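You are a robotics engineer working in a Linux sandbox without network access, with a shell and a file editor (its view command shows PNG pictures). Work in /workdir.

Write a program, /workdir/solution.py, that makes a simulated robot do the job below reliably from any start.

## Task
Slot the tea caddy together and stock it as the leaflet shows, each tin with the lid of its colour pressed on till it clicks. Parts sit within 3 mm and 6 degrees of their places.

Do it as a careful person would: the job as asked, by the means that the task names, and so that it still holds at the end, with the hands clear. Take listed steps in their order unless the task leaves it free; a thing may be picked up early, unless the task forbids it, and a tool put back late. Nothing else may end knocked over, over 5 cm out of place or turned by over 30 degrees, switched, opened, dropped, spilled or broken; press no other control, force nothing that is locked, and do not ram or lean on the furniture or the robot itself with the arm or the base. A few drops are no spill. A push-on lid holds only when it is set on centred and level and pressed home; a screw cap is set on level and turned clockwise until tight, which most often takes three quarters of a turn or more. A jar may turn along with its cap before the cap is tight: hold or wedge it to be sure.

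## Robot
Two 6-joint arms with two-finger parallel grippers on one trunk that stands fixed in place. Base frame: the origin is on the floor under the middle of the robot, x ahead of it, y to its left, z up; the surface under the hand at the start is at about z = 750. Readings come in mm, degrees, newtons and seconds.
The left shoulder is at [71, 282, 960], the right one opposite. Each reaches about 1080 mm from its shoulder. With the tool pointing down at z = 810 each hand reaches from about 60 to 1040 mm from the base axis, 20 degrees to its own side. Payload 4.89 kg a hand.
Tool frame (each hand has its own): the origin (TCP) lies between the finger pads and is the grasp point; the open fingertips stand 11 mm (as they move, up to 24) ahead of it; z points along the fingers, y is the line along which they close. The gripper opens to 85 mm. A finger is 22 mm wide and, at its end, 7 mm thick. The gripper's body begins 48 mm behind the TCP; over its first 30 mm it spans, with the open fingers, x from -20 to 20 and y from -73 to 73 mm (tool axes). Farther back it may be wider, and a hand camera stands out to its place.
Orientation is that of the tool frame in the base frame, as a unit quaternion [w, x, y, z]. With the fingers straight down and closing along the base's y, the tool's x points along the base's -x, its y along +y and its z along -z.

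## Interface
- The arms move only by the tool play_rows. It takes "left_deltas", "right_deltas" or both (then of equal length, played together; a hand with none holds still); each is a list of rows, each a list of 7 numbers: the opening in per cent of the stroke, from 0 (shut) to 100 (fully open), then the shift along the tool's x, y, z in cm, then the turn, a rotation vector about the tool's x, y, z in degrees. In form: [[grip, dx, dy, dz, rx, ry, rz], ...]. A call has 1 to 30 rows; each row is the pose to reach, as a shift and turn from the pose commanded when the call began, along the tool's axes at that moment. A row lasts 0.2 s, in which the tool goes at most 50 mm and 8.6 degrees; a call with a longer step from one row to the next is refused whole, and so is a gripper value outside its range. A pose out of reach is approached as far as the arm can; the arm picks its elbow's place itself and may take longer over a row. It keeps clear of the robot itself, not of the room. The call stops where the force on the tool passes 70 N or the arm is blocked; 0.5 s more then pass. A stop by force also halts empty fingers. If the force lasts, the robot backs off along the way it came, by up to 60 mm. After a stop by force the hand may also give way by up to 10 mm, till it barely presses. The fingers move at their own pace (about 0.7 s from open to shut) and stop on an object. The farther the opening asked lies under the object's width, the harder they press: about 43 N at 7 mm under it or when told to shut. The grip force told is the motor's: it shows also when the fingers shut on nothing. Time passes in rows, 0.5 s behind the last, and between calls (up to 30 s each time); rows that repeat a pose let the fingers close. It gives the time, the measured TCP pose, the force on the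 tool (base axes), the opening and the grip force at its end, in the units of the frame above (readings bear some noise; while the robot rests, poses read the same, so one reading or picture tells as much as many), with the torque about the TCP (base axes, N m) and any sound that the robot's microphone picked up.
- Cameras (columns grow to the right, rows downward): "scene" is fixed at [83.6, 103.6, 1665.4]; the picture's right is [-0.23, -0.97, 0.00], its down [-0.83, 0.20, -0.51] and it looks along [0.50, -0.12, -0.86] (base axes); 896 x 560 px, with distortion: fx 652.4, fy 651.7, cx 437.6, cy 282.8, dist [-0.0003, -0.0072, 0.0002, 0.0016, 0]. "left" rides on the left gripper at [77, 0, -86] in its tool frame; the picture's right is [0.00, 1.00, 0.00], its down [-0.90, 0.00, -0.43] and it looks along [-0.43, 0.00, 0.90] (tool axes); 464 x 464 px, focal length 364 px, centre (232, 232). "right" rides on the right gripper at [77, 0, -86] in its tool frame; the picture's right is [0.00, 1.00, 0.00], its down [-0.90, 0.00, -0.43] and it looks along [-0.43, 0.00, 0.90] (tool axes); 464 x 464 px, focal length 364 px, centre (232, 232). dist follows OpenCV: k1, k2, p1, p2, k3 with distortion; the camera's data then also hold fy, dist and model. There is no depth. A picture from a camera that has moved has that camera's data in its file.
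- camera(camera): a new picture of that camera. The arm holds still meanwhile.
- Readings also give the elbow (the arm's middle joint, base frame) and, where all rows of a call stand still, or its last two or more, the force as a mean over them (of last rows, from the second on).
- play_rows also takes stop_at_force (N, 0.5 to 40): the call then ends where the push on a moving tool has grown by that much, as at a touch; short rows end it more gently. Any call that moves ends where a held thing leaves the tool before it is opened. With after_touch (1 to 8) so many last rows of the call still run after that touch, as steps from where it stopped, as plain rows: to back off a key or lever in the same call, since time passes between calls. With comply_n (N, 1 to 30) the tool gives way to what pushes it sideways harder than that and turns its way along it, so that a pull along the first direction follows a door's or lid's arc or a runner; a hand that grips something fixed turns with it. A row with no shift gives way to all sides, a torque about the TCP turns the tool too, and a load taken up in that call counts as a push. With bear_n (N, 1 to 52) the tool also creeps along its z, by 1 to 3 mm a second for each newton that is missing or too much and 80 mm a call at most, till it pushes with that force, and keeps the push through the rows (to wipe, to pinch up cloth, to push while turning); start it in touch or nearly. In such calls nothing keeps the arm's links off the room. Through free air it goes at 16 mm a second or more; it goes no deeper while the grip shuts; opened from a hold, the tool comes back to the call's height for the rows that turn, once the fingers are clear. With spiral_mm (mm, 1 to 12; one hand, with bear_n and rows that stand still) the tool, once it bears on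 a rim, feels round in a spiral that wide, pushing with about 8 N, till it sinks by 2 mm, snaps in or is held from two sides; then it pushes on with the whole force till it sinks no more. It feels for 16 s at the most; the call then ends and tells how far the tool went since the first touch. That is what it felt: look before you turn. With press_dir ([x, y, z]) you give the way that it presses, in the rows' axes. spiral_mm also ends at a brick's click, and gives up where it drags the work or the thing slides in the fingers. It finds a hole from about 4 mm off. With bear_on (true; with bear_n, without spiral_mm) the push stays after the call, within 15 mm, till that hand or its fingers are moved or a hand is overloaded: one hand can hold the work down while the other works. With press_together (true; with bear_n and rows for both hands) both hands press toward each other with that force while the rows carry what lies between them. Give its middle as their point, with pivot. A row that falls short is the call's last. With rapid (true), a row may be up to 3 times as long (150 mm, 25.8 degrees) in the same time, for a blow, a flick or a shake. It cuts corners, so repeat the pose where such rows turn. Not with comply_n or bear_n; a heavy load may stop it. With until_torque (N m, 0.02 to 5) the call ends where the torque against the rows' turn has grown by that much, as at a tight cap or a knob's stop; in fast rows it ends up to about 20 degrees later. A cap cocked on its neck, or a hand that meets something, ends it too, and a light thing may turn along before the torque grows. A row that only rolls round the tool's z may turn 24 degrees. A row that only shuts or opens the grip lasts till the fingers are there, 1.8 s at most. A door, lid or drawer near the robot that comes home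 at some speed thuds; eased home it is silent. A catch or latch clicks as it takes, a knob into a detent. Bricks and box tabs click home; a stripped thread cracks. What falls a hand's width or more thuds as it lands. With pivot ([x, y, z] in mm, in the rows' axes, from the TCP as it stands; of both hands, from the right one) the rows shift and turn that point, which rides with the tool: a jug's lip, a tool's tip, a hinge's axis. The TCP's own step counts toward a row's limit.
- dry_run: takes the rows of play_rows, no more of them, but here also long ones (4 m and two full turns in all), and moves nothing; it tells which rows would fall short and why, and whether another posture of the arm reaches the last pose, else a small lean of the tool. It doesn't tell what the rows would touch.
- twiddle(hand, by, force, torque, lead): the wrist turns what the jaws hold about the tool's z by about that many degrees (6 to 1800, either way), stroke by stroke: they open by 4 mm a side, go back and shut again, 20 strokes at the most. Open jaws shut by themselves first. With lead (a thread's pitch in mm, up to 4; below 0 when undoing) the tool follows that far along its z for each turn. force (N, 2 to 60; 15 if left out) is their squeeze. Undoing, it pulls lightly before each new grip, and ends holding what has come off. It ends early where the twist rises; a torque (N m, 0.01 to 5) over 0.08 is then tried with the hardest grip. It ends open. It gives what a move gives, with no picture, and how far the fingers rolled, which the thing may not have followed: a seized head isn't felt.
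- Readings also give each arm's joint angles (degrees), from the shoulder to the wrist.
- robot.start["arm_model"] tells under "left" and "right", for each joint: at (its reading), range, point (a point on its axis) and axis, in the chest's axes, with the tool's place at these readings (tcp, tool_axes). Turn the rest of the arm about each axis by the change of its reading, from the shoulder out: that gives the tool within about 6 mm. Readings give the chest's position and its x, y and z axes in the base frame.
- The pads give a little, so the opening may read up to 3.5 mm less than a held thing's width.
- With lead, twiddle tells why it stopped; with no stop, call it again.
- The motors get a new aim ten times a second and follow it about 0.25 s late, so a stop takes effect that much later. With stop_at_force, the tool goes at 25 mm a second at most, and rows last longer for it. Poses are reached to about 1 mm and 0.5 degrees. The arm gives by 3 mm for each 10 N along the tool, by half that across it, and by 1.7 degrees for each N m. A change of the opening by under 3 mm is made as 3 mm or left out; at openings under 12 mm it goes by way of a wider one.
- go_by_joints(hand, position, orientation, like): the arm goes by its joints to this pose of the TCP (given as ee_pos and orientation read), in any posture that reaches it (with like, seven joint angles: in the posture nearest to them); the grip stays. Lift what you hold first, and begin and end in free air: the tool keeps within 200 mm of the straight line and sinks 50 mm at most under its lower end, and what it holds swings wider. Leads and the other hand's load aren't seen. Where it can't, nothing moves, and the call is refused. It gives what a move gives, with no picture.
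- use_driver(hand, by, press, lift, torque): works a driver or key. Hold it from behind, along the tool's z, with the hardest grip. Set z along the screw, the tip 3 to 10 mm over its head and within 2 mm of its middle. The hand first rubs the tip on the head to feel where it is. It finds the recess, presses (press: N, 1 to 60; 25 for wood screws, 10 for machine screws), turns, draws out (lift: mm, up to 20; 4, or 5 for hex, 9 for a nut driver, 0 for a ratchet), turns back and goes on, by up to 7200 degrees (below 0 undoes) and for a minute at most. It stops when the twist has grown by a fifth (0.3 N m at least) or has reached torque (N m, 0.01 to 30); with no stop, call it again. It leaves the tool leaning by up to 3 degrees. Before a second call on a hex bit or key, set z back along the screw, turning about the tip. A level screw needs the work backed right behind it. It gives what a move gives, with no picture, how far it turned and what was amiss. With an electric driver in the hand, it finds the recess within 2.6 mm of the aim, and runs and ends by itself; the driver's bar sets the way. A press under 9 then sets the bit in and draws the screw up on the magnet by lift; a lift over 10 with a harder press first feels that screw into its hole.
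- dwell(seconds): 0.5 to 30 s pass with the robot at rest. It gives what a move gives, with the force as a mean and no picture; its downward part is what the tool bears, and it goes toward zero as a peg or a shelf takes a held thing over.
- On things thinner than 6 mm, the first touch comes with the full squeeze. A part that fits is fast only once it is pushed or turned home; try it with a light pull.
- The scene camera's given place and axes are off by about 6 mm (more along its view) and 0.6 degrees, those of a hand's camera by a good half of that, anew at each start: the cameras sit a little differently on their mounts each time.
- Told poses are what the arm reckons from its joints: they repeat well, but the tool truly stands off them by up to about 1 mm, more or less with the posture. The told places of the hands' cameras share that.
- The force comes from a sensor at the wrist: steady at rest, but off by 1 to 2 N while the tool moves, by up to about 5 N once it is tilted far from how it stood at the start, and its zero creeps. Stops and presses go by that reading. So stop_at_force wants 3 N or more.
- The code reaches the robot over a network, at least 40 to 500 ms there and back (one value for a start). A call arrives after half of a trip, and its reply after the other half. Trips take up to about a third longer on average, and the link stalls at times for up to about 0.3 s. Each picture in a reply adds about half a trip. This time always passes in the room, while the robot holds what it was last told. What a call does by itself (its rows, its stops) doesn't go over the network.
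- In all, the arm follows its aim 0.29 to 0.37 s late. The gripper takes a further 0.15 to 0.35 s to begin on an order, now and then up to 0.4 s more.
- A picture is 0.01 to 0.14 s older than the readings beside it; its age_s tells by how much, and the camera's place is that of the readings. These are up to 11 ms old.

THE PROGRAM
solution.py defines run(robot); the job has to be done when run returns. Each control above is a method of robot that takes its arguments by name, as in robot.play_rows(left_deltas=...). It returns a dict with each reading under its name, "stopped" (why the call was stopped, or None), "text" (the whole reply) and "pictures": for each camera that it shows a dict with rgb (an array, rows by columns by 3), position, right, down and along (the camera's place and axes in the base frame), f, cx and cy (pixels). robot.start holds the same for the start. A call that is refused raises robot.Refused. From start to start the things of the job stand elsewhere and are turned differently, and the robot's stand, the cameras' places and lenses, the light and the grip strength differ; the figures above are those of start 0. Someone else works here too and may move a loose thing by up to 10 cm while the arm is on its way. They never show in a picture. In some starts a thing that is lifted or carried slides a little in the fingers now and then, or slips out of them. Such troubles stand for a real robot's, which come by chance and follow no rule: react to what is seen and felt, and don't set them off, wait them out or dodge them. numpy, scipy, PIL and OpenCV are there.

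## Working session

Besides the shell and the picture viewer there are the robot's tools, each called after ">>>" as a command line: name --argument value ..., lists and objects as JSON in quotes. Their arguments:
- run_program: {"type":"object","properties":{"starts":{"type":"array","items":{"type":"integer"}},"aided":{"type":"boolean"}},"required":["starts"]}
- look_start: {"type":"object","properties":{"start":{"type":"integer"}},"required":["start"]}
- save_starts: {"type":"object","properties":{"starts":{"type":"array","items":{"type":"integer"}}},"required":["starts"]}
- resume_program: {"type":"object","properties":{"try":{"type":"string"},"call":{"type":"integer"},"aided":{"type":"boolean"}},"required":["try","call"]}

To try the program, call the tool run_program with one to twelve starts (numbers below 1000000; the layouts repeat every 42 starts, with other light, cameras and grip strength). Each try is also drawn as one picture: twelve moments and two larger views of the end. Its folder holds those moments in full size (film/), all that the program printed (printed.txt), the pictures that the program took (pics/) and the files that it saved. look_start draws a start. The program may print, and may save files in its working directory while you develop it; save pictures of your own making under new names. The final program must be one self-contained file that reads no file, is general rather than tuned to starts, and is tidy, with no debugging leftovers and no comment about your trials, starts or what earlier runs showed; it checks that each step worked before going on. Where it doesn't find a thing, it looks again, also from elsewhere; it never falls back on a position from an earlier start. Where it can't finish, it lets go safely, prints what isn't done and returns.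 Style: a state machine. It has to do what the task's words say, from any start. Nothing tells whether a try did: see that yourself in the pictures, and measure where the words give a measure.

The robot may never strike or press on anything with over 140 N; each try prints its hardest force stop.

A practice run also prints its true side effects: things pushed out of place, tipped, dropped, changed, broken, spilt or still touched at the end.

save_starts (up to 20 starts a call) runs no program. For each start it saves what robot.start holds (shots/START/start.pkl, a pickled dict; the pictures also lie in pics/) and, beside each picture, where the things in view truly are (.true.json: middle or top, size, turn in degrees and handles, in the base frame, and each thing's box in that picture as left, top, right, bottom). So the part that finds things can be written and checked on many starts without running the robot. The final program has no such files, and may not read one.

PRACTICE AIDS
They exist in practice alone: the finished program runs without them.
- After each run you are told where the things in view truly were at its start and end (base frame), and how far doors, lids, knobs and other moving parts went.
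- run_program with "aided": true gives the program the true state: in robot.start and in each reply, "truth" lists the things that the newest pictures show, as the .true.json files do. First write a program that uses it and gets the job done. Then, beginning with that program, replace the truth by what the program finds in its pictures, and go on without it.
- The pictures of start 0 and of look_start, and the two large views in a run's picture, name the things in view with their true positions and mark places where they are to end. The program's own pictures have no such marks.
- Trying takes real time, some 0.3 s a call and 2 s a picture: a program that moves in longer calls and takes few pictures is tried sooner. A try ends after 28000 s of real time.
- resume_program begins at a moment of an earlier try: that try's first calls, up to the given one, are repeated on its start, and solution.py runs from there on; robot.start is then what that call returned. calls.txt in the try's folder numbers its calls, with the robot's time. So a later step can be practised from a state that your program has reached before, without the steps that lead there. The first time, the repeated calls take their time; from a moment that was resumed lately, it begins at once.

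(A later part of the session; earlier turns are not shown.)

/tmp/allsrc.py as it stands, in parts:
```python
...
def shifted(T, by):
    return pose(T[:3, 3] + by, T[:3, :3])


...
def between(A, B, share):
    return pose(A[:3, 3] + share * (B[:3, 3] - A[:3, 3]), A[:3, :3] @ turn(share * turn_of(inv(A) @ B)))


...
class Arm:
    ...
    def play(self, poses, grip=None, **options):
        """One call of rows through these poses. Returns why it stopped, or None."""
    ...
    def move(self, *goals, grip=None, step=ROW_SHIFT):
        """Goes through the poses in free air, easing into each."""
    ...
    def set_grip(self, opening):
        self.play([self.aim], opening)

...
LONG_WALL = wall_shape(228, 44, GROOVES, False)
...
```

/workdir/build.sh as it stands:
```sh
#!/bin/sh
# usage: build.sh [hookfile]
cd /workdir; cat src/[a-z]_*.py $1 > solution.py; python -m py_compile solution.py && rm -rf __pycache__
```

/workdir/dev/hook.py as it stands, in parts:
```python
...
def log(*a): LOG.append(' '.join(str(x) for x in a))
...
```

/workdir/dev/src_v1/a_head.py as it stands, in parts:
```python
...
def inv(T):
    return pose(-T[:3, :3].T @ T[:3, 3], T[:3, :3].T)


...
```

>>> run_program --starts '[20,31,14]'

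```text
start 20: the program ran to its end; ended at 369 s after 158 calls; force stops 0; side effects: none; picture: runs/030_start20/film.png
truly, at the start (base frame, mm): caddy base middle [346.0, 359.0, 760.0], turned -3.0 degrees; short wall middle [370.0, 590.0, 785.0], turned 90.0 degrees; short wall middle [404.0, 590.0, 785.0], turned 90.0 degrees; short wall middle [438.0, 590.0, 785.0], turned 90.0 degrees; short wall middle [472.0, 590.0, 785.0], turned 90.0 degrees; long wall middle [336.0, 590.0, 780.0], turned 90.0 degrees; long wall middle [302.0, 590.0, 780.0], turned 90.0 degrees; tall wall middle [268.0, 590.0, 810.0], turned 90.0 degrees; green tea tin middle [660.0, 415.0, 793.0], turned 0.0 degrees; red tea tin middle [786.0, 353.0, 793.0], turned -65.0 degrees; yellow tea tin middle [582.0, 322.0, 793.0], turned -135.0 degrees; white pot middle [629.0, 635.0, 794.0], turned -174.0 degrees; white name clip middle [827.0, 230.0, 760.0], turned 155.0 degrees; brown pot middle [666.0, 556.0, 797.0], turned 94.0 degrees; brown name clip middle [489.0, 229.0, 760.0], turned 43.0 degrees; blue pot middle [583.0, 524.0, 800.0], turned -123.0 degrees
truly, at the end (base frame, mm): caddy base middle [346.0, 359.0, 760.0], turned -2.0 degrees; short wall middle [448.0, 356.0, 787.0], turned 88.0 degrees; short wall middle [380.0, 358.0, 787.0], turned 88.0 degrees; short wall middle [312.0, 360.0, 787.0], turned 88.0 degrees; short wall middle [244.0, 362.0, 787.0], turned 88.0 degrees; long wall middle [336.0, 590.0, 780.0], turned 90.0 degrees; long wall middle [302.0, 590.0, 780.0], turned 90.0 degrees; green tea tin middle [660.0, 415.0, 793.0], turned 0.0 degrees; red tea tin middle [786.0, 353.0, 793.0], turned -65.0 degrees; yellow tea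 tin middle [582.0, 322.0, 793.0], turned -135.0 degrees; white pot middle [629.0, 635.0, 794.0], turned -174.0 degrees; white name clip middle [827.0, 230.0, 760.0], turned 155.0 degrees; brown pot middle [666.0, 556.0, 797.0], turned 94.0 degrees; brown name clip middle [489.0, 229.0, 760.0], turned 43.0 degrees; blue pot middle [583.0, 524.0, 800.0], turned -123.0 degrees; blue name clip middle [678.0, 335.0, 766.0], turned -164.0 degrees
Not done: long wall, long wall, tall wall, white name clip, brown name clip, blue name clip, green tin, red tin, yellow tin, green lid, red lid, yellow lid, white pot, brown pot, blue pot (the short wall is not to be found).
158 calls survey@69

start 31: the program ran to its end; ended at 338 s after 155 calls; force stops 0; side effects: none; picture: runs/030_start31/film.png
truly, at the start (base frame, mm): caddy base middle [439.0, 135.0, 760.0], turned -41.0 degrees; short wall middle [608.0, 296.0, 785.0], turned 40.0 degrees; short wall middle [629.0, 269.0, 785.0], turned 40.0 degrees; short wall middle [651.0, 243.0, 785.0], turned 40.0 degrees; short wall middle [673.0, 217.0, 785.0], turned 40.0 degrees; long wall middle [586.0, 322.0, 780.0], turned 40.0 degrees; long wall middle [564.0, 348.0, 780.0], turned 40.0 degrees; tall wall middle [542.0, 374.0, 810.0], turned 40.0 degrees; green tea tin middle [689.0, -32.0, 793.0], turned -45.0 degrees; red tea tin middle [888.0, 136.0, 787.0], turned 63.0 degrees; yellow tea tin middle [762.0, 195.0, 787.0], turned -46.0 degrees; white pot middle [750.0, -100.0, 800.0], turned 143.0 degrees; white name clip middle [693.0, -233.0, 764.0], turned -65.0 degrees; brown pot middle [682.0, 84.0, 800.0], turned -79.0 degrees; brown name clip middle [649.0, -256.0, 760.0], turned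 -47.0 degrees; blue pot middle [803.0, -47.0, 800.0], turned -158.0 degrees
truly, at the end (base frame, mm): caddy base middle [439.0, 135.0, 760.0], turned -41.0 degrees; short wall middle [516.0, 67.0, 787.0], turned 49.0 degrees; short wall middle [465.0, 112.0, 787.0], turned 49.0 degrees; short wall middle [413.0, 157.0, 787.0], turned 49.0 degrees; short wall middle [363.0, 202.0, 787.0], turned 49.0 degrees; long wall middle [586.0, 322.0, 780.0], turned 40.0 degrees; long wall middle [564.0, 348.0, 780.0], turned 40.0 degrees; tall wall middle [542.0, 374.0, 810.0], turned 40.0 degrees; green tea tin middle [689.0, -32.0, 793.0], turned -45.0 degrees; red tea tin middle [888.0, 136.0, 787.0], turned 63.0 degrees; yellow tea tin middle [762.0, 195.0, 787.0], turned -46.0 degrees; white pot middle [750.0, -100.0, 800.0], turned 143.0 degrees; white name clip middle [693.0, -233.0, 764.0], turned -65.0 degrees; brown pot middle [682.0, 84.0, 800.0], turned -79.0 degrees; brown name clip middle [649.0, -256.0, 760.0], turned -47.0 degrees; blue pot middle [803.0, -47.0, 800.0], turned -158.0 degrees
Not done: long wall, long wall, tall wall, white name clip, brown name clip, blue name clip, green tin, red tin, yellow tin, green lid, red lid, yellow lid, white pot, brown pot, blue pot (the short wall is not to be found).
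155 calls survey@63

start 14: the program ran to its end; ended at 133 s after 62 calls; force stops 0; side effects: caddy cross3 is still touched; picture: runs/030_start14/film.png
truly, at the start (base frame, mm): caddy base middle [438.0, 94.0, 760.0], turned -47.0 degrees; short wall middle [643.0, 262.0, 785.0], turned 45.0 degrees; short wall middle [668.0, 238.0, 785.0], turned 45.0 degrees; short wall middle [692.0, 214.0, 785.0], turned 45.0 degrees; short wall middle [716.0, 189.0, 785.0], turned 45.0 degrees; long wall middle [619.0, 286.0, 780.0], turned 45.0 degrees; long wall middle [595.0, 310.0, 780.0], turned 45.0 degrees; tall wall middle [571.0, 334.0, 810.0], turned 45.0 degrees; green tea tin middle [725.0, -67.0, 793.0], turned -45.0 degrees; red tea tin middle [953.0, -56.0, 787.0], turned -118.0 degrees; yellow tea tin middle [809.0, 109.0, 787.0], turned -144.0 degrees; white pot middle [830.0, -55.0, 800.0], turned -145.0 degrees; white name clip middle [564.0, -176.0, 755.0], turned 96.0 degrees; brown pot middle [762.0, 32.0, 800.0], turned 56.0 degrees; brown name clip middle [655.0, -88.0, 766.0], turned 36.0 degrees; blue pot middle [915.0, 69.0, 794.0], turned -44.0 degrees
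truly, at the end (base frame, mm): caddy base middle [438.0, 94.0, 760.0], turned -47.0 degrees; short wall middle [644.0, 262.0, 785.0], turned 45.0 degrees; short wall middle [668.0, 238.0, 785.0], turned 45.0 degrees; short wall middle [692.0, 213.0, 785.0], turned 45.0 degrees; short wall middle [715.0, 191.0, 798.0], turned 45.0 degrees; long wall middle [620.0, 286.0, 780.0], turned 45.0 degrees; long wall middle [596.0, 310.0, 780.0], turned 45.0 degrees; tall wall middle [571.0, 334.0, 810.0], turned 45.0 degrees; green tea tin middle [725.0, -67.0, 793.0], turned -45.0 degrees; red tea tin middle [953.0, -56.0, 787.0], turned -118.0 degrees; yellow tea tin middle [809.0, 109.0, 787.0], turned -144.0 degrees; white pot middle [830.0, -55.0, 800.0], turned -145.0 degrees; white name clip middle [564.0, -176.0, 755.0], turned 96.0 degrees; brown pot middle [762.0, 32.0, 800.0], turned 56.0 degrees; brown name clip middle [655.0, -88.0, 766.0], turned 36.0 degrees; blue pot middle [915.0, 69.0, 794.0], turned -44.0 degrees
Traceback (most recent call last):
  File "solution.py", line 2381, in run
    if 'BEFORE' in globals(): state = BEFORE(job, name) or state
                                      ~~~~~~^^^^^^^^^^^
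  File "solution.py", line 2397, in BEFORE
    arm.move(T @ inv(job.thing.in_hand), step=20)
    ~~~~~~~~^^^^^^^^^^^^^^^^^^^^^^^^^^^^^^^^^^^^^
  File "solution.py", line 446, in move
    self.fall_short(goals[-1])
    ~~~~~~~~~~~~~~~^^^^^^^^^^^
  File "solution.py", line 455, in fall_short
    raise Trouble(f"the {self.hand} arm fell short of its goal")
<run_path>.Trouble: the left arm fell short of its goal

62 calls
```

```bash
cd /workdir; python dev/sum.py 30
```

```text
030_start14 worst 0 stopovers 0: 
030_start20 worst 0 stopovers 0: survey@69 short wall?; [0.82 , 0]
030_start31 worst 0 stopovers 0: survey@63 short wall?; [0.81 , 0]
```

```bash
cd /workdir; cat > dev/hook_lean.py <<'E'

FELL = {}
def BEFORE(job, name):
    if name == 'sight' and job.thing.shape is LONG_WALL: return job.finish
    if name == 'carry' and not FELL:
        FELL[1] = 1; arm = job.arm; R = job.cell.rack.T; k = int(job.cell.base.T[0, 3]) % 3
        T = shifted(job.origin, R[:3, :3] @ (5 + k, 0, 15.5))
        arm.move(T @ inv(job.thing.in_hand), step=20)
        arm.set_grip(14); A = shifted(arm.aim, 17 * Z); B = shifted(A, -22 * R[:3, 0])
        arm.play([A, A, between(A, B, .5), B, B, shifted(B, 35 * Z), shifted(B, 70 * Z)]); arm.set_grip(0)
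        job.trouble = 'dropped'; log('drop', k)
        return job.recover
E
./build.sh "dev/hook.py dev/hook_lean.py"
```

```text
(no output)
```

>>> run_program --starts '[20,31]'

```text
start 20: the program ran to its end; ended at 381 s after 164 calls; force stops 0; side effects: none; picture: runs/031_start20/film.png
truly, at the start (base frame, mm): caddy base middle [346.0, 359.0, 760.0], turned -3.0 degrees; short wall middle [370.0, 590.0, 785.0], turned 90.0 degrees; short wall middle [404.0, 590.0, 785.0], turned 90.0 degrees; short wall middle [438.0, 590.0, 785.0], turned 90.0 degrees; short wall middle [472.0, 590.0, 785.0], turned 90.0 degrees; long wall middle [336.0, 590.0, 780.0], turned 90.0 degrees; long wall middle [302.0, 590.0, 780.0], turned 90.0 degrees; tall wall middle [268.0, 590.0, 810.0], turned 90.0 degrees; green tea tin middle [660.0, 415.0, 793.0], turned 0.0 degrees; red tea tin middle [786.0, 353.0, 793.0], turned -65.0 degrees; yellow tea tin middle [582.0, 322.0, 793.0], turned -135.0 degrees; white pot middle [629.0, 635.0, 794.0], turned -174.0 degrees; white name clip middle [827.0, 230.0, 760.0], turned 155.0 degrees; brown pot middle [666.0, 556.0, 797.0], turned 94.0 degrees; brown name clip middle [489.0, 229.0, 760.0], turned 43.0 degrees; blue pot middle [583.0, 524.0, 800.0], turned -123.0 degrees
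truly, at the end (base frame, mm): caddy base middle [346.0, 359.0, 760.0], turned -2.0 degrees; short wall middle [448.0, 356.0, 787.0], turned 88.0 degrees; short wall middle [380.0, 358.0, 787.0], turned 88.0 degrees; short wall middle [312.0, 360.0, 787.0], turned 88.0 degrees; short wall middle [244.0, 363.0, 787.0], turned 88.0 degrees; long wall middle [336.0, 590.0, 780.0], turned 90.0 degrees; long wall middle [302.0, 590.0, 780.0], turned 90.0 degrees; green tea tin middle [660.0, 415.0, 793.0], turned 0.0 degrees; red tea tin middle [786.0, 353.0, 793.0], turned -65.0 degrees; yellow tea tin middle [582.0, 322.0, 793.0], turned -135.0 degrees; white pot middle [629.0, 635.0, 794.0], turned -174.0 degrees; white name clip middle [827.0, 230.0, 760.0], turned 155.0 degrees; brown pot middle [666.0, 556.0, 797.0], turned 94.0 degrees; brown name clip middle [489.0, 229.0, 760.0], turned 43.0 degrees; blue pot middle [583.0, 524.0, 800.0], turned -123.0 degrees; blue name clip middle [678.0, 335.0, 766.0], turned -164.0 degrees
Not done: long wall, long wall, tall wall, white name clip, brown name clip, blue name clip, green tin, red tin, yellow tin, green lid, red lid, yellow lid, white pot, brown pot, blue pot (the short wall is not to be found).
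164 calls survey@68 survey@79

start 31: the program ran to its end; ended at 454 s after 182 calls; force stops 0; side effects: none; picture: runs/031_start31/film.png
truly, at the start (base frame, mm): caddy base middle [439.0, 135.0, 760.0], turned -41.0 degrees; short wall middle [608.0, 296.0, 785.0], turned 40.0 degrees; short wall middle [629.0, 269.0, 785.0], turned 40.0 degrees; short wall middle [651.0, 243.0, 785.0], turned 40.0 degrees; short wall middle [673.0, 217.0, 785.0], turned 40.0 degrees; long wall middle [586.0, 322.0, 780.0], turned 40.0 degrees; long wall middle [564.0, 348.0, 780.0], turned 40.0 degrees; tall wall middle [542.0, 374.0, 810.0], turned 40.0 degrees; green tea tin middle [689.0, -32.0, 793.0], turned -45.0 degrees; red tea tin middle [888.0, 136.0, 787.0], turned 63.0 degrees; yellow tea tin middle [762.0, 195.0, 787.0], turned -46.0 degrees; white pot middle [750.0, -100.0, 800.0], turned 143.0 degrees; white name clip middle [693.0, -233.0, 764.0], turned -65.0 degrees; brown pot middle [682.0, 84.0, 800.0], turned -79.0 degrees; brown name clip middle [649.0, -256.0, 760.0], turned -47.0 degrees; blue pot middle [803.0, -47.0, 800.0], turned -158.0 degrees
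truly, at the end (base frame, mm): caddy base middle [440.0, 135.0, 760.0], turned -41.0 degrees; short wall middle [414.0, 158.0, 787.0], turned 49.0 degrees; short wall middle [363.0, 202.0, 787.0], turned 49.0 degrees; short wall middle [517.0, 69.0, 787.0], turned 49.0 degrees; short wall middle [466.0, 113.0, 787.0], turned 49.0 degrees; long wall middle [586.0, 322.0, 780.0], turned 40.0 degrees; long wall middle [564.0, 348.0, 780.0], turned 40.0 degrees; tall wall middle [542.0, 374.0, 810.0], turned 40.0 degrees; green tea tin middle [689.0, -32.0, 793.0], turned -45.0 degrees; red tea tin middle [888.0, 136.0, 787.0], turned 63.0 degrees; yellow tea tin middle [762.0, 195.0, 787.0], turned -46.0 degrees; white pot middle [750.0, -100.0, 800.0], turned 143.0 degrees; white name clip middle [693.0, -233.0, 764.0], turned -65.0 degrees; brown pot middle [682.0, 84.0, 800.0], turned -79.0 degrees; brown name clip middle [649.0, -256.0, 760.0], turned -47.0 degrees; blue pot middle [803.0, -47.0, 800.0], turned -158.0 degrees
Not done: long wall, long wall, tall wall, white name clip, brown name clip, blue name clip, green tin, red tin, yellow tin, green lid, red lid, yellow lid, white pot, brown pot, blue pot (the short wall is not to be found).
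182 calls survey@64 shove@122
```

```bash
cd /workdir; python dev/sum.py 31
```

```text
031_start20 worst 0 stopovers 0: survey@68 short wall?; [0.89 , 0]; survey@79 short wall?; [0.83 , 0]
031_start31 worst 0 stopovers 1: survey@64 short wall?; [0.64  47]; [0.78  42]; shove@122 short wall
```

```bash
cd /workdir; cp -r src dev/src_v7; ./build.sh dev/hook.py
```

```text
(no output)
```

>>> run_program --starts '[84,85,86,87,88,89,90,91,92,93,94,95]'

```text
start 84: the program ran to its end; ended at 1001 s after 485 calls; force stops 0; side effects: none; picture: runs/032_start84/film.png
truly, at the start (base frame, mm): caddy base middle [447.0, 103.0, 760.0], turned -50.0 degrees; short wall middle [643.0, 262.0, 785.0], turned 45.0 degrees; short wall middle [668.0, 238.0, 785.0], turned 45.0 degrees; short wall middle [692.0, 214.0, 785.0], turned 45.0 degrees; short wall middle [716.0, 189.0, 785.0], turned 45.0 degrees; long wall middle [619.0, 286.0, 780.0], turned 45.0 degrees; long wall middle [595.0, 310.0, 780.0], turned 45.0 degrees; tall wall middle [571.0, 334.0, 810.0], turned 45.0 degrees; green tea tin middle [714.0, -70.0, 793.0], turned -44.0 degrees; red tea tin middle [828.0, -173.0, 790.0], turned -58.0 degrees; yellow tea tin middle [653.0, -11.0, 793.0], turned -44.0 degrees; white pot middle [901.0, 123.0, 794.0], turned 40.0 degrees; white name clip middle [572.0, -199.0, 755.0], turned -84.0 degrees; brown pot middle [725.0, -303.0, 794.0], turned -48.0 degrees; brown name clip middle [870.0, -28.0, 764.0], turned 27.0 degrees; blue pot middle [649.0, -141.0, 800.0], turned 117.0 degrees
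truly, at the end (base frame, mm): caddy base middle [447.0, 103.0, 760.0], turned -50.0 degrees; short wall middle [512.0, 25.0, 787.0], turned 40.0 degrees; short wall middle [468.0, 77.0, 787.0], turned 40.0 degrees; short wall middle [425.0, 129.0, 787.0], turned 40.0 degrees; short wall middle [381.0, 181.0, 787.0], turned 40.0 degrees; long wall middle [394.0, 59.0, 792.0], turned 130.0 degrees; long wall middle [446.0, 103.0, 792.0], turned 130.0 degrees; tall wall middle [499.0, 146.0, 822.0], turned 130.0 degrees; green tea tin middle [429.0, 178.0, 807.0], turned -47.0 degrees; red tea tin middle [473.0, 124.0, 807.0], turned 27.0 degrees; yellow tea tin middle [517.0, 72.0, 807.0], turned -79.0 degrees; white pot middle [377.0, 134.0, 814.0], turned 34.0 degrees; white name clip middle [351.0, 111.0, 807.0], turned 130.0 degrees; brown pot middle [419.0, 81.0, 814.0], turned 61.0 degrees; brown name clip middle [393.0, 60.0, 807.0], turned -50.0 degrees; blue pot middle [464.0, 29.0, 814.0], turned 100.0 degrees
The caddy is put together and stocked.
485 calls replan@209 recover@278 replan@407 recover@437 survey@438 recover@452 survey@457

start 85: the program ran to its end; ended at 4353 s after 2558 calls; force stops 0; side effects: none; picture: runs/032_start85/film.png
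truly, at the start (base frame, mm): caddy base middle [518.0, 65.0, 760.0], turned -44.0 degrees; short wall middle [677.0, 228.0, 785.0], turned 48.0 degrees; short wall middle [702.0, 205.0, 785.0], turned 48.0 degrees; short wall middle [728.0, 183.0, 785.0], turned 48.0 degrees; short wall middle [753.0, 160.0, 785.0], turned 48.0 degrees; long wall middle [652.0, 251.0, 780.0], turned 48.0 degrees; long wall middle [627.0, 274.0, 780.0], turned 48.0 degrees; tall wall middle [601.0, 296.0, 810.0], turned 48.0 degrees; green tea tin middle [760.0, -103.0, 793.0], turned -45.0 degrees; red tea tin middle [678.0, -25.0, 793.0], turned 115.0 degrees; yellow tea tin middle [843.0, -38.0, 793.0], turned -132.0 degrees; white pot middle [869.0, 69.0, 794.0], turned -163.0 degrees; white name clip middle [796.0, 3.0, 766.0], turned 22.0 degrees; brown pot middle [983.0, 18.0, 794.0], turned 120.0 degrees; brown name clip middle [771.0, -270.0, 766.0], turned 114.0 degrees; blue pot middle [915.0, -197.0, 794.0], turned 19.0 degrees
truly, at the end (base frame, mm): caddy base middle [518.0, 64.0, 760.0], turned -44.0 degrees; short wall middle [592.0, -6.0, 787.0], turned 46.0 degrees; short wall middle [543.0, 41.0, 787.0], turned 46.0 degrees; short wall middle [494.0, 88.0, 787.0], turned 46.0 degrees; short wall middle [445.0, 135.0, 787.0], turned 46.0 degrees; long wall middle [471.0, 15.0, 792.0], turned 136.0 degrees; long wall middle [519.0, 64.0, 792.0], turned 136.0 degrees; tall wall middle [566.0, 113.0, 823.0], turned 136.0 degrees; green tea tin middle [762.0, -105.0, 793.0], turned -45.0 degrees; red tea tin middle [680.0, -28.0, 793.0], turned 115.0 degrees; yellow tea tin middle [845.0, -40.0, 793.0], turned -131.0 degrees; white pot middle [869.0, 69.0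, 794.0], turned -163.0 degrees; white name clip middle [423.0, 62.0, 807.0], turned -44.0 degrees; brown pot middle [983.0, 18.0, 794.0], turned 120.0 degrees; brown name clip middle [777.0, -279.0, 766.0], turned 112.0 degrees; blue pot middle [915.0, -197.0, 794.0], turned 19.0 degrees
Not done: brown name clip, blue name clip, green tin, red tin, yellow tin, green lid, red lid, yellow lid, white pot, brown pot, blue pot (the left arm finds no free way).
2558 calls replan@225 replan@227 put_back@227 put_back@237 put_back@247 put_back@257 put_back@267 put_back@277 put_back@287 put_back@297 put_back@307 put_back@317 put_back@327 put_back@337

start 86: the program ran to its end; ended at 844 s after 406 calls; force stops 0; side effects: none; picture: runs/032_start86/film.png
truly, at the start (base frame, mm): caddy base middle [448.0, 216.0, 760.0], turned -45.0 degrees; short wall middle [608.0, 368.0, 785.0], turned 45.0 degrees; short wall middle [632.0, 344.0, 785.0], turned 45.0 degrees; short wall middle [656.0, 320.0, 785.0], turned 45.0 degrees; short wall middle [680.0, 296.0, 785.0], turned 45.0 degrees; long wall middle [584.0, 392.0, 780.0], turned 45.0 degrees; long wall middle [560.0, 416.0, 780.0], turned 45.0 degrees; tall wall middle [536.0, 440.0, 810.0], turned 45.0 degrees; green tea tin middle [689.0, 39.0, 793.0], turned -45.0 degrees; red tea tin middle [797.0, 25.0, 793.0], turned 161.0 degrees; yellow tea tin middle [900.0, 226.0, 787.0], turned 110.0 degrees; white pot middle [707.0, -191.0, 794.0], turned 109.0 degrees; white name clip middle [556.0, -35.0, 766.0], turned 158.0 degrees; brown pot middle [721.0, 128.0, 800.0], turned 120.0 degrees; brown name clip middle [572.0, -116.0, 760.0], turned 140.0 degrees; blue pot middle [694.0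, -64.0, 800.0], turned 48.0 degrees
truly, at the end (base frame, mm): caddy base middle [447.0, 215.0, 760.0], turned -45.0 degrees; short wall middle [519.0, 142.0, 787.0], turned 45.0 degrees; short wall middle [471.0, 190.0, 787.0], turned 45.0 degrees; short wall middle [423.0, 239.0, 787.0], turned 45.0 degrees; short wall middle [376.0, 287.0, 787.0], turned 45.0 degrees; long wall middle [399.0, 166.0, 792.0], turned 135.0 degrees; long wall middle [447.0, 214.0, 792.0], turned 135.0 degrees; tall wall middle [495.0, 263.0, 822.0], turned 135.0 degrees; red tea tin middle [473.0, 238.0, 807.0], turned 162.0 degrees; yellow tea tin middle [520.0, 190.0, 807.0], turned 110.0 degrees; white pot middle [375.0, 239.0, 814.0], turned 169.0 degrees; white name clip middle [351.0, 215.0, 807.0], turned 135.0 degrees; brown pot middle [423.0, 190.0, 814.0], turned 90.0 degrees; brown name clip middle [399.0, 166.0, 807.0], turned 135.0 degrees; blue pot middle [471.0, 141.0, 814.0], turned 48.0 degrees; blue name clip middle [446.0, 119.0, 807.0], turned -45.0 degrees
The caddy is put together and stocked.
406 calls

start 87: the program ran to its end; ended at 1165 s after 507 calls; force stops 0; side effects: none; picture: runs/032_start87/film.png
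truly, at the start (base frame, mm): caddy base middle [480.0, 70.0, 760.0], turned -37.0 degrees; short wall middle [679.0, 226.0, 785.0], turned 45.0 degrees; short wall middle [703.0, 202.0, 785.0], turned 45.0 degrees; short wall middle [727.0, 178.0, 785.0], turned 45.0 degrees; short wall middle [751.0, 154.0, 785.0], turned 45.0 degrees; long wall middle [655.0, 250.0, 780.0], turned 45.0 degrees; long wall middle [631.0, 274.0, 780.0], turned 45.0 degrees; tall wall middle [607.0, 298.0, 810.0], turned 45.0 degrees; green tea tin middle [752.0, -93.0, 793.0], turned -47.0 degrees; red tea tin middle [803.0, -292.0, 787.0], turned 27.0 degrees; yellow tea tin middle [912.0, -192.0, 787.0], turned -140.0 degrees; white pot middle [617.0, -72.0, 800.0], turned -133.0 degrees; white name clip middle [638.0, -250.0, 758.0], turned -10.0 degrees; brown pot middle [816.0, 92.0, 794.0], turned -70.0 degrees; brown name clip middle [715.0, -26.0, 766.0], turned -33.0 degrees; blue pot middle [776.0, -17.0, 800.0], turned 44.0 degrees
truly, at the end (base frame, mm): caddy base middle [480.0, 69.0, 760.0], turned -37.0 degrees; short wall middle [561.0, 6.0, 787.0], turned 53.0 degrees; short wall middle [507.0, 48.0, 787.0], turned 53.0 degrees; short wall middle [453.0, 89.0, 787.0], turned 53.0 degrees; short wall middle [399.0, 130.0, 787.0], turned 53.0 degrees; long wall middle [439.0, 14.0, 792.0], turned -37.0 degrees; long wall middle [481.0, 68.0, 792.0], turned -37.0 degrees; tall wall middle [522.0, 122.0, 822.0], turned -38.0 degrees; green tea tin middle [448.0, 135.0, 807.0], turned -55.0 degrees; red tea tin middle [502.0, 94.0, 807.0], turned 155.0 degrees; yellow tea tin middle [555.0, 55.0, 807.0], turned -162.0 degrees; white pot middle [406.0, 83.0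, 814.0], turned -140.0 degrees; white name clip middle [387.0, 54.0, 807.0], turned -37.0 degrees; brown pot middle [460.0, 41.0, 814.0], turned -47.0 degrees; brown name clip middle [439.0, 14.0, 807.0], turned -37.0 degrees; blue pot middle [514.0, -1.0, 814.0], turned 52.0 degrees
The caddy is put together and stocked.
507 calls recover@135 replan@218 replan@241

start 88: the program ran to its end; ended at 1048 s after 460 calls; force stops 0; side effects: none; picture: runs/032_start88/film.png
truly, at the start (base frame, mm): caddy base middle [474.0, 92.0, 760.0], turned -45.0 degrees; short wall middle [643.0, 262.0, 785.0], turned 45.0 degrees; short wall middle [668.0, 238.0, 785.0], turned 45.0 degrees; short wall middle [692.0, 214.0, 785.0], turned 45.0 degrees; short wall middle [716.0, 189.0, 785.0], turned 45.0 degrees; long wall middle [619.0, 286.0, 780.0], turned 45.0 degrees; long wall middle [595.0, 310.0, 780.0], turned 45.0 degrees; tall wall middle [571.0, 334.0, 810.0], turned 45.0 degrees; green tea tin middle [725.0, -67.0, 793.0], turned -45.0 degrees; red tea tin middle [817.0, -9.0, 793.0], turned -33.0 degrees; yellow tea tin middle [660.0, 4.0, 793.0], turned 84.0 degrees; white pot middle [983.0, 40.0, 794.0], turned -34.0 degrees; white name clip middle [623.0, -238.0, 755.0], turned -169.0 degrees; brown pot middle [850.0, 147.0, 794.0], turned 139.0 degrees; brown name clip middle [590.0, 153.0, 760.0], turned -169.0 degrees; blue pot middle [725.0, 53.0, 800.0], turned -45.0 degrees
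truly, at the end (base frame, mm): caddy base middle [474.0, 92.0, 760.0], turned -45.0 degrees; short wall middle [547.0, 20.0, 787.0], turned 45.0 degrees; short wall middle [499.0, 68.0, 787.0], turned 45.0 degrees; short wall middle [450.0, 116.0, 787.0], turned 45.0 degrees; short wall middle [402.0, 164.0, 787.0], turned 45.0 degrees; long wall middle [427.0, 44.0, 792.0], turned 135.0 degrees; long wall middle [474.0, 93.0, 792.0], turned -45.0 degrees; tall wall middle [522.0, 140.0, 822.0], turned 135.0 degrees; red tea tin middle [498.0, 117.0, 807.0], turned -51.0 degrees; yellow tea tin middle [548.0, 68.0, 807.0], turned 84.0 degrees; white pot middle [402.0, 117.0, 814.0], turned -18.0 degrees; white name clip middle [378.0, 92.0, 807.0], turned 135.0 degrees; brown pot middle [450.0, 69.0, 814.0], turned 123.0 degrees; brown name clip middle [426.0, 45.0, 807.0], turned -45.0 degrees; blue pot middle [498.0, 20.0, 814.0], turned -45.0 degrees; blue name clip middle [474.0, -4.0, 807.0], turned 135.0 degrees
The caddy is put together and stocked.
460 calls recover@414 survey@417

start 89: the program ran to its end; ended at 1077 s after 449 calls; force stops 0; side effects: none; picture: runs/032_start89/film.png
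truly, at the start (base frame, mm): caddy base middle [500.0, 87.0, 760.0], turned -42.0 degrees; short wall middle [688.0, 233.0, 785.0], turned 46.0 degrees; short wall middle [712.0, 209.0, 785.0], turned 46.0 degrees; short wall middle [737.0, 185.0, 785.0], turned 46.0 degrees; short wall middle [761.0, 162.0, 785.0], turned 46.0 degrees; long wall middle [664.0, 257.0, 780.0], turned 46.0 degrees; long wall middle [640.0, 280.0, 780.0], turned 46.0 degrees; tall wall middle [615.0, 304.0, 810.0], turned 46.0 degrees; green tea tin middle [760.0, -103.0, 793.0], turned -45.0 degrees; red tea tin middle [873.0, -212.0, 787.0], turned 158.0 degrees; yellow tea tin middle [549.0, -161.0, 790.0], turned 36.0 degrees; white pot middle [774.0, -233.0, 800.0], turned 105.0 degrees; white name clip middle [869.0, 49.0, 760.0], turned -125.0 degrees; brown pot middle [967.0, 24.0, 794.0], turned 61.0 degrees; brown name clip middle [628.0, -230.0, 755.0], turned 143.0 degrees; blue pot middle [871.0, 165.0, 794.0], turned -13.0 degrees
truly, at the end (base frame, mm): caddy base middle [500.0, 87.0, 760.0], turned -42.0 degrees; short wall middle [577.0, 20.0, 787.0], turned 48.0 degrees; short wall middle [526.0, 65.0, 787.0], turned 48.0 degrees; short wall middle [475.0, 110.0, 787.0], turned 48.0 degrees; short wall middle [424.0, 155.0, 787.0], turned 48.0 degrees; long wall middle [455.0, 36.0, 792.0], turned 138.0 degrees; long wall middle [501.0, 87.0, 792.0], turned -42.0 degrees; tall wall middle [545.0, 138.0, 823.0], turned -42.0 degrees; red tea tin middle [523.0, 112.0, 807.0], turned -64.0 degrees; yellow tea tin middle [574.0, 68.0, 807.0], turned 20.0 degrees; white pot middle [427.0, 107.0, 814.0], turned 48.0 degrees; white name clip middle [404.0, 81.0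, 807.0], turned -42.0 degrees; brown pot middle [478.0, 61.0, 814.0], turned 170.0 degrees; brown name clip middle [455.0, 37.0, 807.0], turned -42.0 degrees; blue pot middle [529.0, 17.0, 814.0], turned 6.0 degrees; blue name clip middle [506.0, -8.0, 807.0], turned 138.0 degrees
The caddy is put together and stocked.
449 calls

start 90: the program ran to its end; ended at 1029 s after 466 calls; force stops 0; side effects: none; picture: runs/032_start90/film.png
truly, at the start (base frame, mm): caddy base middle [562.0, 71.0, 760.0], turned -47.0 degrees; short wall middle [748.0, 226.0, 785.0], turned 47.0 degrees; short wall middle [773.0, 203.0, 785.0], turned 47.0 degrees; short wall middle [798.0, 180.0, 785.0], turned 47.0 degrees; short wall middle [823.0, 157.0, 785.0], turned 47.0 degrees; long wall middle [723.0, 250.0, 780.0], turned 47.0 degrees; long wall middle [698.0, 273.0, 780.0], turned 47.0 degrees; tall wall middle [674.0, 296.0, 810.0], turned 47.0 degrees; green tea tin middle [816.0, -105.0, 793.0], turned -44.0 degrees; red tea tin middle [916.0, 107.0, 787.0], turned -175.0 degrees; yellow tea tin middle [706.0, -107.0, 793.0], turned 171.0 degrees; white pot middle [1028.0, -125.0, 794.0], turned 158.0 degrees; white name clip middle [666.0, -189.0, 766.0], turned 10.0 degrees; brown pot middle [739.0, -32.0, 800.0], turned 46.0 degrees; brown name clip middle [898.0, 33.0, 760.0], turned 110.0 degrees; blue pot middle [1019.0, -19.0, 794.0], turned -113.0 degrees
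truly, at the end (base frame, mm): caddy base middle [562.0, 71.0, 760.0], turned -46.0 degrees; short wall middle [632.0, -3.0, 787.0], turned 44.0 degrees; short wall middle [586.0, 46.0, 787.0], turned 44.0 degrees; short wall middle [539.0, 95.0, 787.0], turned 44.0 degrees; short wall middle [492.0, 145.0, 787.0], turned 44.0 degrees; long wall middle [513.0, 24.0, 792.0], turned 133.0 degrees; long wall middle [562.0, 70.0, 792.0], turned 133.0 degrees; tall wall middle [611.0, 117.0, 822.0], turned 134.0 degrees; green tea tin middle [541.0, 144.0, 807.0], turned -15.0 degrees; red tea tin middle [588.0, 94.0, 807.0], turned -132.0 degrees; yellow tea tin middle [634.0, 45.0, 807.0], turned -93.0 degrees; white pot middle [490.0, 96.0, 814.0], turned 172.0 degrees; white name clip middle [465.0, 74.0, 807.0], turned -47.0 degrees; brown pot middle [537.0, 47.0, 814.0], turned 90.0 degrees; brown name clip middle [512.0, 23.0, 807.0], turned 134.0 degrees; blue pot middle [584.0, -4.0, 814.0], turned -9.0 degrees
The caddy is put together and stocked.
466 calls survey@203 press@377

start 91: the program ran to its end; ended at 1349 s after 505 calls; force stops 0; side effects: none; picture: runs/032_start91/film.png
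truly, at the start (base frame, mm): caddy base middle [494.0, -71.0, 760.0], turned -41.0 degrees; short wall middle [679.0, 85.0, 785.0], turned 45.0 degrees; short wall middle [703.0, 61.0, 785.0], turned 45.0 degrees; short wall middle [727.0, 37.0, 785.0], turned 45.0 degrees; short wall middle [751.0, 13.0, 785.0], turned 45.0 degrees; long wall middle [655.0, 109.0, 780.0], turned 45.0 degrees; long wall middle [631.0, 133.0, 780.0], turned 45.0 degrees; tall wall middle [607.0, 157.0, 810.0], turned 45.0 degrees; green tea tin middle [760.0, -244.0, 793.0], turned -45.0 degrees; red tea tin middle [968.0, -73.0, 787.0], turned 22.0 degrees; yellow tea tin middle [711.0, -98.0, 792.0], turned -140.0 degrees; white pot middle [960.0, -233.0, 794.0], turned 140.0 degrees; white name clip middle [607.0, -353.0, 755.0], turned 121.0 degrees; brown pot middle [845.0, -228.0, 800.0], turned -44.0 degrees; brown name clip middle [774.0, -384.0, 766.0], turned 148.0 degrees; blue pot middle [864.0, -142.0, 794.0], turned 58.0 degrees
truly, at the end (base frame, mm): caddy base middle [494.0, -71.0, 760.0], turned -41.0 degrees; short wall middle [571.0, -138.0, 787.0], turned 49.0 degrees; short wall middle [519.0, -93.0, 787.0], turned 49.0 degrees; short wall middle [468.0, -48.0, 787.0], turned 49.0 degrees; short wall middle [417.0, -3.0, 787.0], turned 49.0 degrees; long wall middle [449.0, -122.0, 792.0], turned 139.0 degrees; long wall middle [494.0, -71.0, 792.0], turned 139.0 degrees; tall wall middle [538.0, -19.0, 822.0], turned 139.0 degrees; green tea tin middle [466.0, 0.0, 807.0], turned -132.0 degrees; red tea tin middle [517.0, -45.0, 807.0], turned 116.0 degrees; yellow tea tin middle [568.0, -90.0, 807.0], turned 134.0 degrees; white pot middle [420.0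, -51.0, 814.0], turned -156.0 degrees; white name clip middle [398.0, -78.0, 807.0], turned -41.0 degrees; brown pot middle [472.0, -96.0, 814.0], turned -86.0 degrees; brown name clip middle [449.0, -122.0, 807.0], turned 139.0 degrees; blue pot middle [523.0, -140.0, 814.0], turned 16.0 degrees
The caddy is put together and stocked.
505 calls

start 92: the program ran to its end; ended at 1052 s after 443 calls; force stops 0; side effects: none; picture: runs/032_start92/film.png
truly, at the start (base frame, mm): caddy base middle [452.0, 100.0, 760.0], turned -45.0 degrees; short wall middle [649.0, 265.0, 785.0], turned 41.0 degrees; short wall middle [671.0, 239.0, 785.0], turned 41.0 degrees; short wall middle [694.0, 213.0, 785.0], turned 41.0 degrees; short wall middle [716.0, 188.0, 785.0], turned 41.0 degrees; long wall middle [627.0, 290.0, 780.0], turned 41.0 degrees; long wall middle [604.0, 316.0, 780.0], turned 41.0 degrees; tall wall middle [582.0, 342.0, 810.0], turned 41.0 degrees; green tea tin middle [725.0, -67.0, 793.0], turned -45.0 degrees; red tea tin middle [757.0, -240.0, 791.0], turned -37.0 degrees; yellow tea tin middle [522.0, -137.0, 790.0], turned -36.0 degrees; white pot middle [839.0, -177.0, 797.0], turned -92.0 degrees; white name clip middle [922.0, -24.0, 760.0], turned -153.0 degrees; brown pot middle [980.0, 51.0, 794.0], turned -141.0 degrees; brown name clip middle [906.0, 170.0, 760.0], turned 37.0 degrees; blue pot middle [828.0, 180.0, 794.0], turned 27.0 degrees
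truly, at the end (base frame, mm): caddy base middle [453.0, 101.0, 760.0], turned -45.0 degrees; short wall middle [526.0, 29.0, 787.0], turned 45.0 degrees; short wall middle [477.0, 77.0, 787.0], turned 45.0 degrees; short wall middle [429.0, 125.0, 787.0], turned 45.0 degrees; short wall middle [381.0, 173.0, 787.0], turned 45.0 degrees; long wall middle [406.0, 53.0, 792.0], turned -45.0 degrees; long wall middle [453.0, 101.0, 792.0], turned -45.0 degrees; tall wall middle [501.0, 149.0, 823.0], turned -45.0 degrees; green tea tin middle [430.0, 174.0, 807.0], turned -45.0 degrees; red tea tin middle [478.0, 124.0, 807.0], turned 97.0 degrees; yellow tea tin middle [526.0, 76.0, 807.0], turned -51.0 degrees; white pot middle [381.0, 125.0, 814.0], turned -32.0 degrees; white name clip middle [358.0, 101.0, 807.0], turned -45.0 degrees; brown pot middle [429.0, 76.0, 814.0], turned -36.0 degrees; brown name clip middle [406.0, 53.0, 807.0], turned -45.0 degrees; blue pot middle [477.0, 29.0, 814.0], turned 42.0 degrees
The caddy is put together and stocked.
443 calls recover@341 survey@345

start 93: the program ran to its end; ended at 1059 s after 465 calls; force stops 0; side effects: none; picture: runs/032_start93/film.png
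truly, at the start (base frame, mm): caddy base middle [474.0, 21.0, 760.0], turned -45.0 degrees; short wall middle [643.0, 191.0, 785.0], turned 45.0 degrees; short wall middle [668.0, 167.0, 785.0], turned 45.0 degrees; short wall middle [692.0, 143.0, 785.0], turned 45.0 degrees; short wall middle [716.0, 119.0, 785.0], turned 45.0 degrees; long wall middle [619.0, 215.0, 780.0], turned 45.0 degrees; long wall middle [595.0, 239.0, 780.0], turned 45.0 degrees; tall wall middle [571.0, 263.0, 810.0], turned 45.0 degrees; green tea tin middle [725.0, -138.0, 793.0], turned -45.0 degrees; red tea tin middle [821.0, -285.0, 787.0], turned -62.0 degrees; yellow tea tin middle [952.0, -56.0, 787.0], turned -112.0 degrees; white pot middle [786.0, -202.0, 800.0], turned 57.0 degrees; white name clip middle [499.0, -168.0, 755.0], turned 56.0 degrees; brown pot middle [899.0, 82.0, 794.0], turned 26.0 degrees; brown name clip middle [436.0, -132.0, 760.0], turned -65.0 degrees; blue pot middle [761.0, -44.0, 800.0], turned -16.0 degrees
truly, at the end (base frame, mm): caddy base middle [474.0, 21.0, 760.0], turned -44.0 degrees; short wall middle [547.0, -50.0, 787.0], turned 45.0 degrees; short wall middle [498.0, -3.0, 787.0], turned 45.0 degrees; short wall middle [450.0, 45.0, 787.0], turned 45.0 degrees; short wall middle [401.0, 93.0, 787.0], turned 45.0 degrees; long wall middle [426.0, -27.0, 792.0], turned 135.0 degrees; long wall middle [474.0, 21.0, 792.0], turned -45.0 degrees; tall wall middle [522.0, 70.0, 822.0], turned -45.0 degrees; green tea tin middle [498.0, 46.0, 807.0], turned -29.0 degrees; red tea tin middle [547.0, -3.0, 807.0], turned 58.0 degrees; yellow tea tin middle [451.0, 93.0, 807.0], turned -36.0 degrees; white pot middle [402.0, 44.0,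 814.0], turned -3.0 degrees; white name clip middle [378.0, 20.0, 807.0], turned -45.0 degrees; brown pot middle [499.0, -51.0, 814.0], turned 102.0 degrees; brown name clip middle [475.0, -76.0, 807.0], turned 135.0 degrees; blue pot middle [450.0, -4.0, 814.0], turned -61.0 degrees
The caddy is put together and stocked.
465 calls

start 94: the program ran to its end; ended at 950 s after 423 calls; force stops 0; side effects: none; picture: runs/032_start94/film.png
truly, at the start (base frame, mm): caddy base middle [464.0, 105.0, 760.0], turned -45.0 degrees; short wall middle [636.0, 257.0, 785.0], turned 43.0 degrees; short wall middle [659.0, 232.0, 785.0], turned 43.0 degrees; short wall middle [682.0, 208.0, 785.0], turned 43.0 degrees; short wall middle [706.0, 183.0, 785.0], turned 43.0 degrees; long wall middle [612.0, 282.0, 780.0], turned 43.0 degrees; long wall middle [589.0, 307.0, 780.0], turned 43.0 degrees; tall wall middle [566.0, 331.0, 810.0], turned 43.0 degrees; green tea tin middle [725.0, -67.0, 793.0], turned -45.0 degrees; red tea tin middle [925.0, 73.0, 787.0], turned 83.0 degrees; yellow tea tin middle [686.0, -292.0, 791.0], turned -46.0 degrees; white pot middle [806.0, -95.0, 800.0], turned 34.0 degrees; white name clip middle [970.0, 20.0, 760.0], turned 12.0 degrees; brown pot middle [810.0, 35.0, 798.0], turned -72.0 degrees; brown name clip middle [768.0, 142.0, 760.0], turned 172.0 degrees; blue pot middle [833.0, -190.0, 794.0], turned -126.0 degrees
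truly, at the end (base frame, mm): caddy base middle [465.0, 106.0, 760.0], turned -45.0 degrees; short wall middle [537.0, 34.0, 787.0], turned 45.0 degrees; short wall middle [489.0, 82.0, 787.0], turned 45.0 degrees; short wall middle [441.0, 130.0, 787.0], turned 45.0 degrees; short wall middle [393.0, 179.0, 787.0], turned 45.0 degrees; long wall middle [417.0, 58.0, 792.0], turned -45.0 degrees; long wall middle [465.0, 107.0, 792.0], turned -45.0 degrees; tall wall middle [514.0, 155.0, 822.0], turned -45.0 degrees; green tea tin middle [443.0, 179.0, 807.0], turned -30.0 degrees; red tea tin middle [490.0, 130.0, 807.0], turned 83.0 degrees; yellow tea tin middle [537.0, 82.0, 807.0], turned 117.0 degrees; white pot middle [393.0, 130.0, 814.0], turned -11.0 degrees; white name clip middle [370.0, 106.0, 807.0], turned 135.0 degrees; brown pot middle [441.0, 82.0, 814.0], turned -27.0 degrees; brown name clip middle [417.0, 59.0, 807.0], turned 135.0 degrees; blue pot middle [489.0, 32.0, 814.0], turned -21.0 degrees
The caddy is put together and stocked.
423 calls

start 95: the program ran to its end; ended at 852 s after 407 calls; force stops 0; side effects: none; picture: runs/032_start95/film.png
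truly, at the start (base frame, mm): caddy base middle [452.0, 172.0, 760.0], turned -39.0 degrees; short wall middle [643.0, 332.0, 785.0], turned 45.0 degrees; short wall middle [668.0, 308.0, 785.0], turned 45.0 degrees; short wall middle [692.0, 284.0, 785.0], turned 45.0 degrees; short wall middle [716.0, 260.0, 785.0], turned 45.0 degrees; long wall middle [619.0, 356.0, 780.0], turned 45.0 degrees; long wall middle [595.0, 380.0, 780.0], turned 45.0 degrees; tall wall middle [571.0, 404.0, 810.0], turned 45.0 degrees; green tea tin middle [725.0, 4.0, 793.0], turned -45.0 degrees; red tea tin middle [705.0, -234.0, 790.0], turned -102.0 degrees; yellow tea tin middle [665.0, 64.0, 793.0], turned -45.0 degrees; white pot middle [899.0, -42.0, 794.0], turned -105.0 degrees; white name clip middle [583.0, 235.0, 760.0], turned -61.0 degrees; brown pot middle [932.0, 129.0, 794.0], turned -88.0 degrees; brown name clip middle [648.0, -127.0, 766.0], turned 162.0 degrees; blue pot middle [692.0, 136.0, 800.0], turned -55.0 degrees
truly, at the end (base frame, mm): caddy base middle [453.0, 173.0, 760.0], turned -39.0 degrees; short wall middle [533.0, 110.0, 787.0], turned 51.0 degrees; short wall middle [480.0, 152.0, 787.0], turned 51.0 degrees; short wall middle [427.0, 195.0, 787.0], turned 51.0 degrees; short wall middle [374.0, 238.0, 787.0], turned 51.0 degrees; long wall middle [411.0, 121.0, 792.0], turned -39.0 degrees; long wall middle [454.0, 173.0, 792.0], turned -39.0 degrees; tall wall middle [497.0, 226.0, 822.0], turned -39.0 degrees; green tea tin middle [424.0, 242.0, 807.0], turned -38.0 degrees; red tea tin middle [476.0, 199.0, 807.0], turned 53.0 degrees; yellow tea tin middle [529.0, 156.0, 807.0], turned -69.0 degrees; white pot middle [379.0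, 189.0, 814.0], turned -69.0 degrees; white name clip middle [360.0, 163.0, 807.0], turned 141.0 degrees; brown pot middle [433.0, 146.0, 814.0], turned -22.0 degrees; brown name clip middle [411.0, 120.0, 807.0], turned 141.0 degrees; blue pot middle [486.0, 104.0, 814.0], turned -34.0 degrees
The caddy is put together and stocked.
407 calls
```

```bash
cd /workdir; python dev/sum.py 32
```

```text
032_start84 worst 1.1 stopovers 2: replan@209 white name clip; recover@278 green tin slipped; replan@407 brown pot; brown pot off 2.2,-0.0,0.0; heard 437 thud; recover@437 blue pot slipped; survey@438 blue pot?; [0.91 , 0]; recover@452 blue pot slipped; survey@457 blue pot?; [0.89 , 0]
032_start85 worst 1.0 stopovers 1: replan@225 brown name clip; replan@227 brown name clip; put_back@227 brown name clip; put_back@237 brown name clip; put_back@247 brown name clip; put_back@257 brown name clip; put_back@267 brown name clip; put_back@277 brown name clip; put_back@287 brown name clip; put_back@297 brown name clip; put_back@307 brown name clip; put_back@317 brown name clip; put_back@327 brown name clip; put_back@337 brown name clip; put_back@347 brown name clip; put_back@357 brown name clip; put_back@367 brown name clip; put_back@377 brown name clip; put_back@387 brown name clip; put_back@397 brown name clip; put_back@407 brown name clip; put_back@417 brown name clip; put_back@427 brown name clip; put_back@437 brown name clip; put_back@447 brown name clip; put_back@457 brown name clip; put_back@467 brown name clip; put_back@477 brown name clip; put_back@487 brown name clip; put_back@497 brown name clip; put_back@507 brown name clip; put_back@517 brown name clip; put_back@527 brown name clip; put_back@537 brown name clip; put_back@547 brown name clip; put_back@557 brown name clip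; put_back@567 brown name clip; put_back@577 brown name clip; put_back@587 brown name clip; put_back@597 brown name clip; put_back@607 brown name clip; put_back@617 brown name clip; put_back@627 brown name clip; put_back@637 brown name clip; put_back@647 brown name clip; put_back@657 brown name clip; put_back@667 brown name clip; put_back@677 brown name clip; put_back@687 brown name clip; put_back@697 brown name clip; put_
032_start86 worst 1.6 stopovers 1: 
032_start87 worst 1.2 stopovers 5: recover@135 long wall slipped; replan@218 white name clip; replan@241 white name clip; red lid off 1.8,-0.0,0.0
032_start88 worst 1.0 stopovers 3: recover@414 brown pot is no longer where it was; survey@417 brown pot?; [0.95 , 0]
032_start89 worst 1.4 stopovers 2: 
032_start90 worst 1.5 stopovers 1: amiss yellow tin; survey@203 yellow tin?; [0.89 , 0]; yellow tin off 1.8,0.0,0.0; red lid off 0.8,0.0,0.0; press@377 red lid
032_start91 worst 1.4 stopovers 2: yellow lid off 2.2,0.0,0.0
032_start92 worst 1.3 stopovers 2: recover@341 fingers missed red lid; survey@345 red lid?; [0.9 , 0]
032_start93 worst 1.2 stopovers 3: 
032_start94 worst 1.5 stopovers 2: 
032_start95 worst 1.5 stopovers 1: 
```

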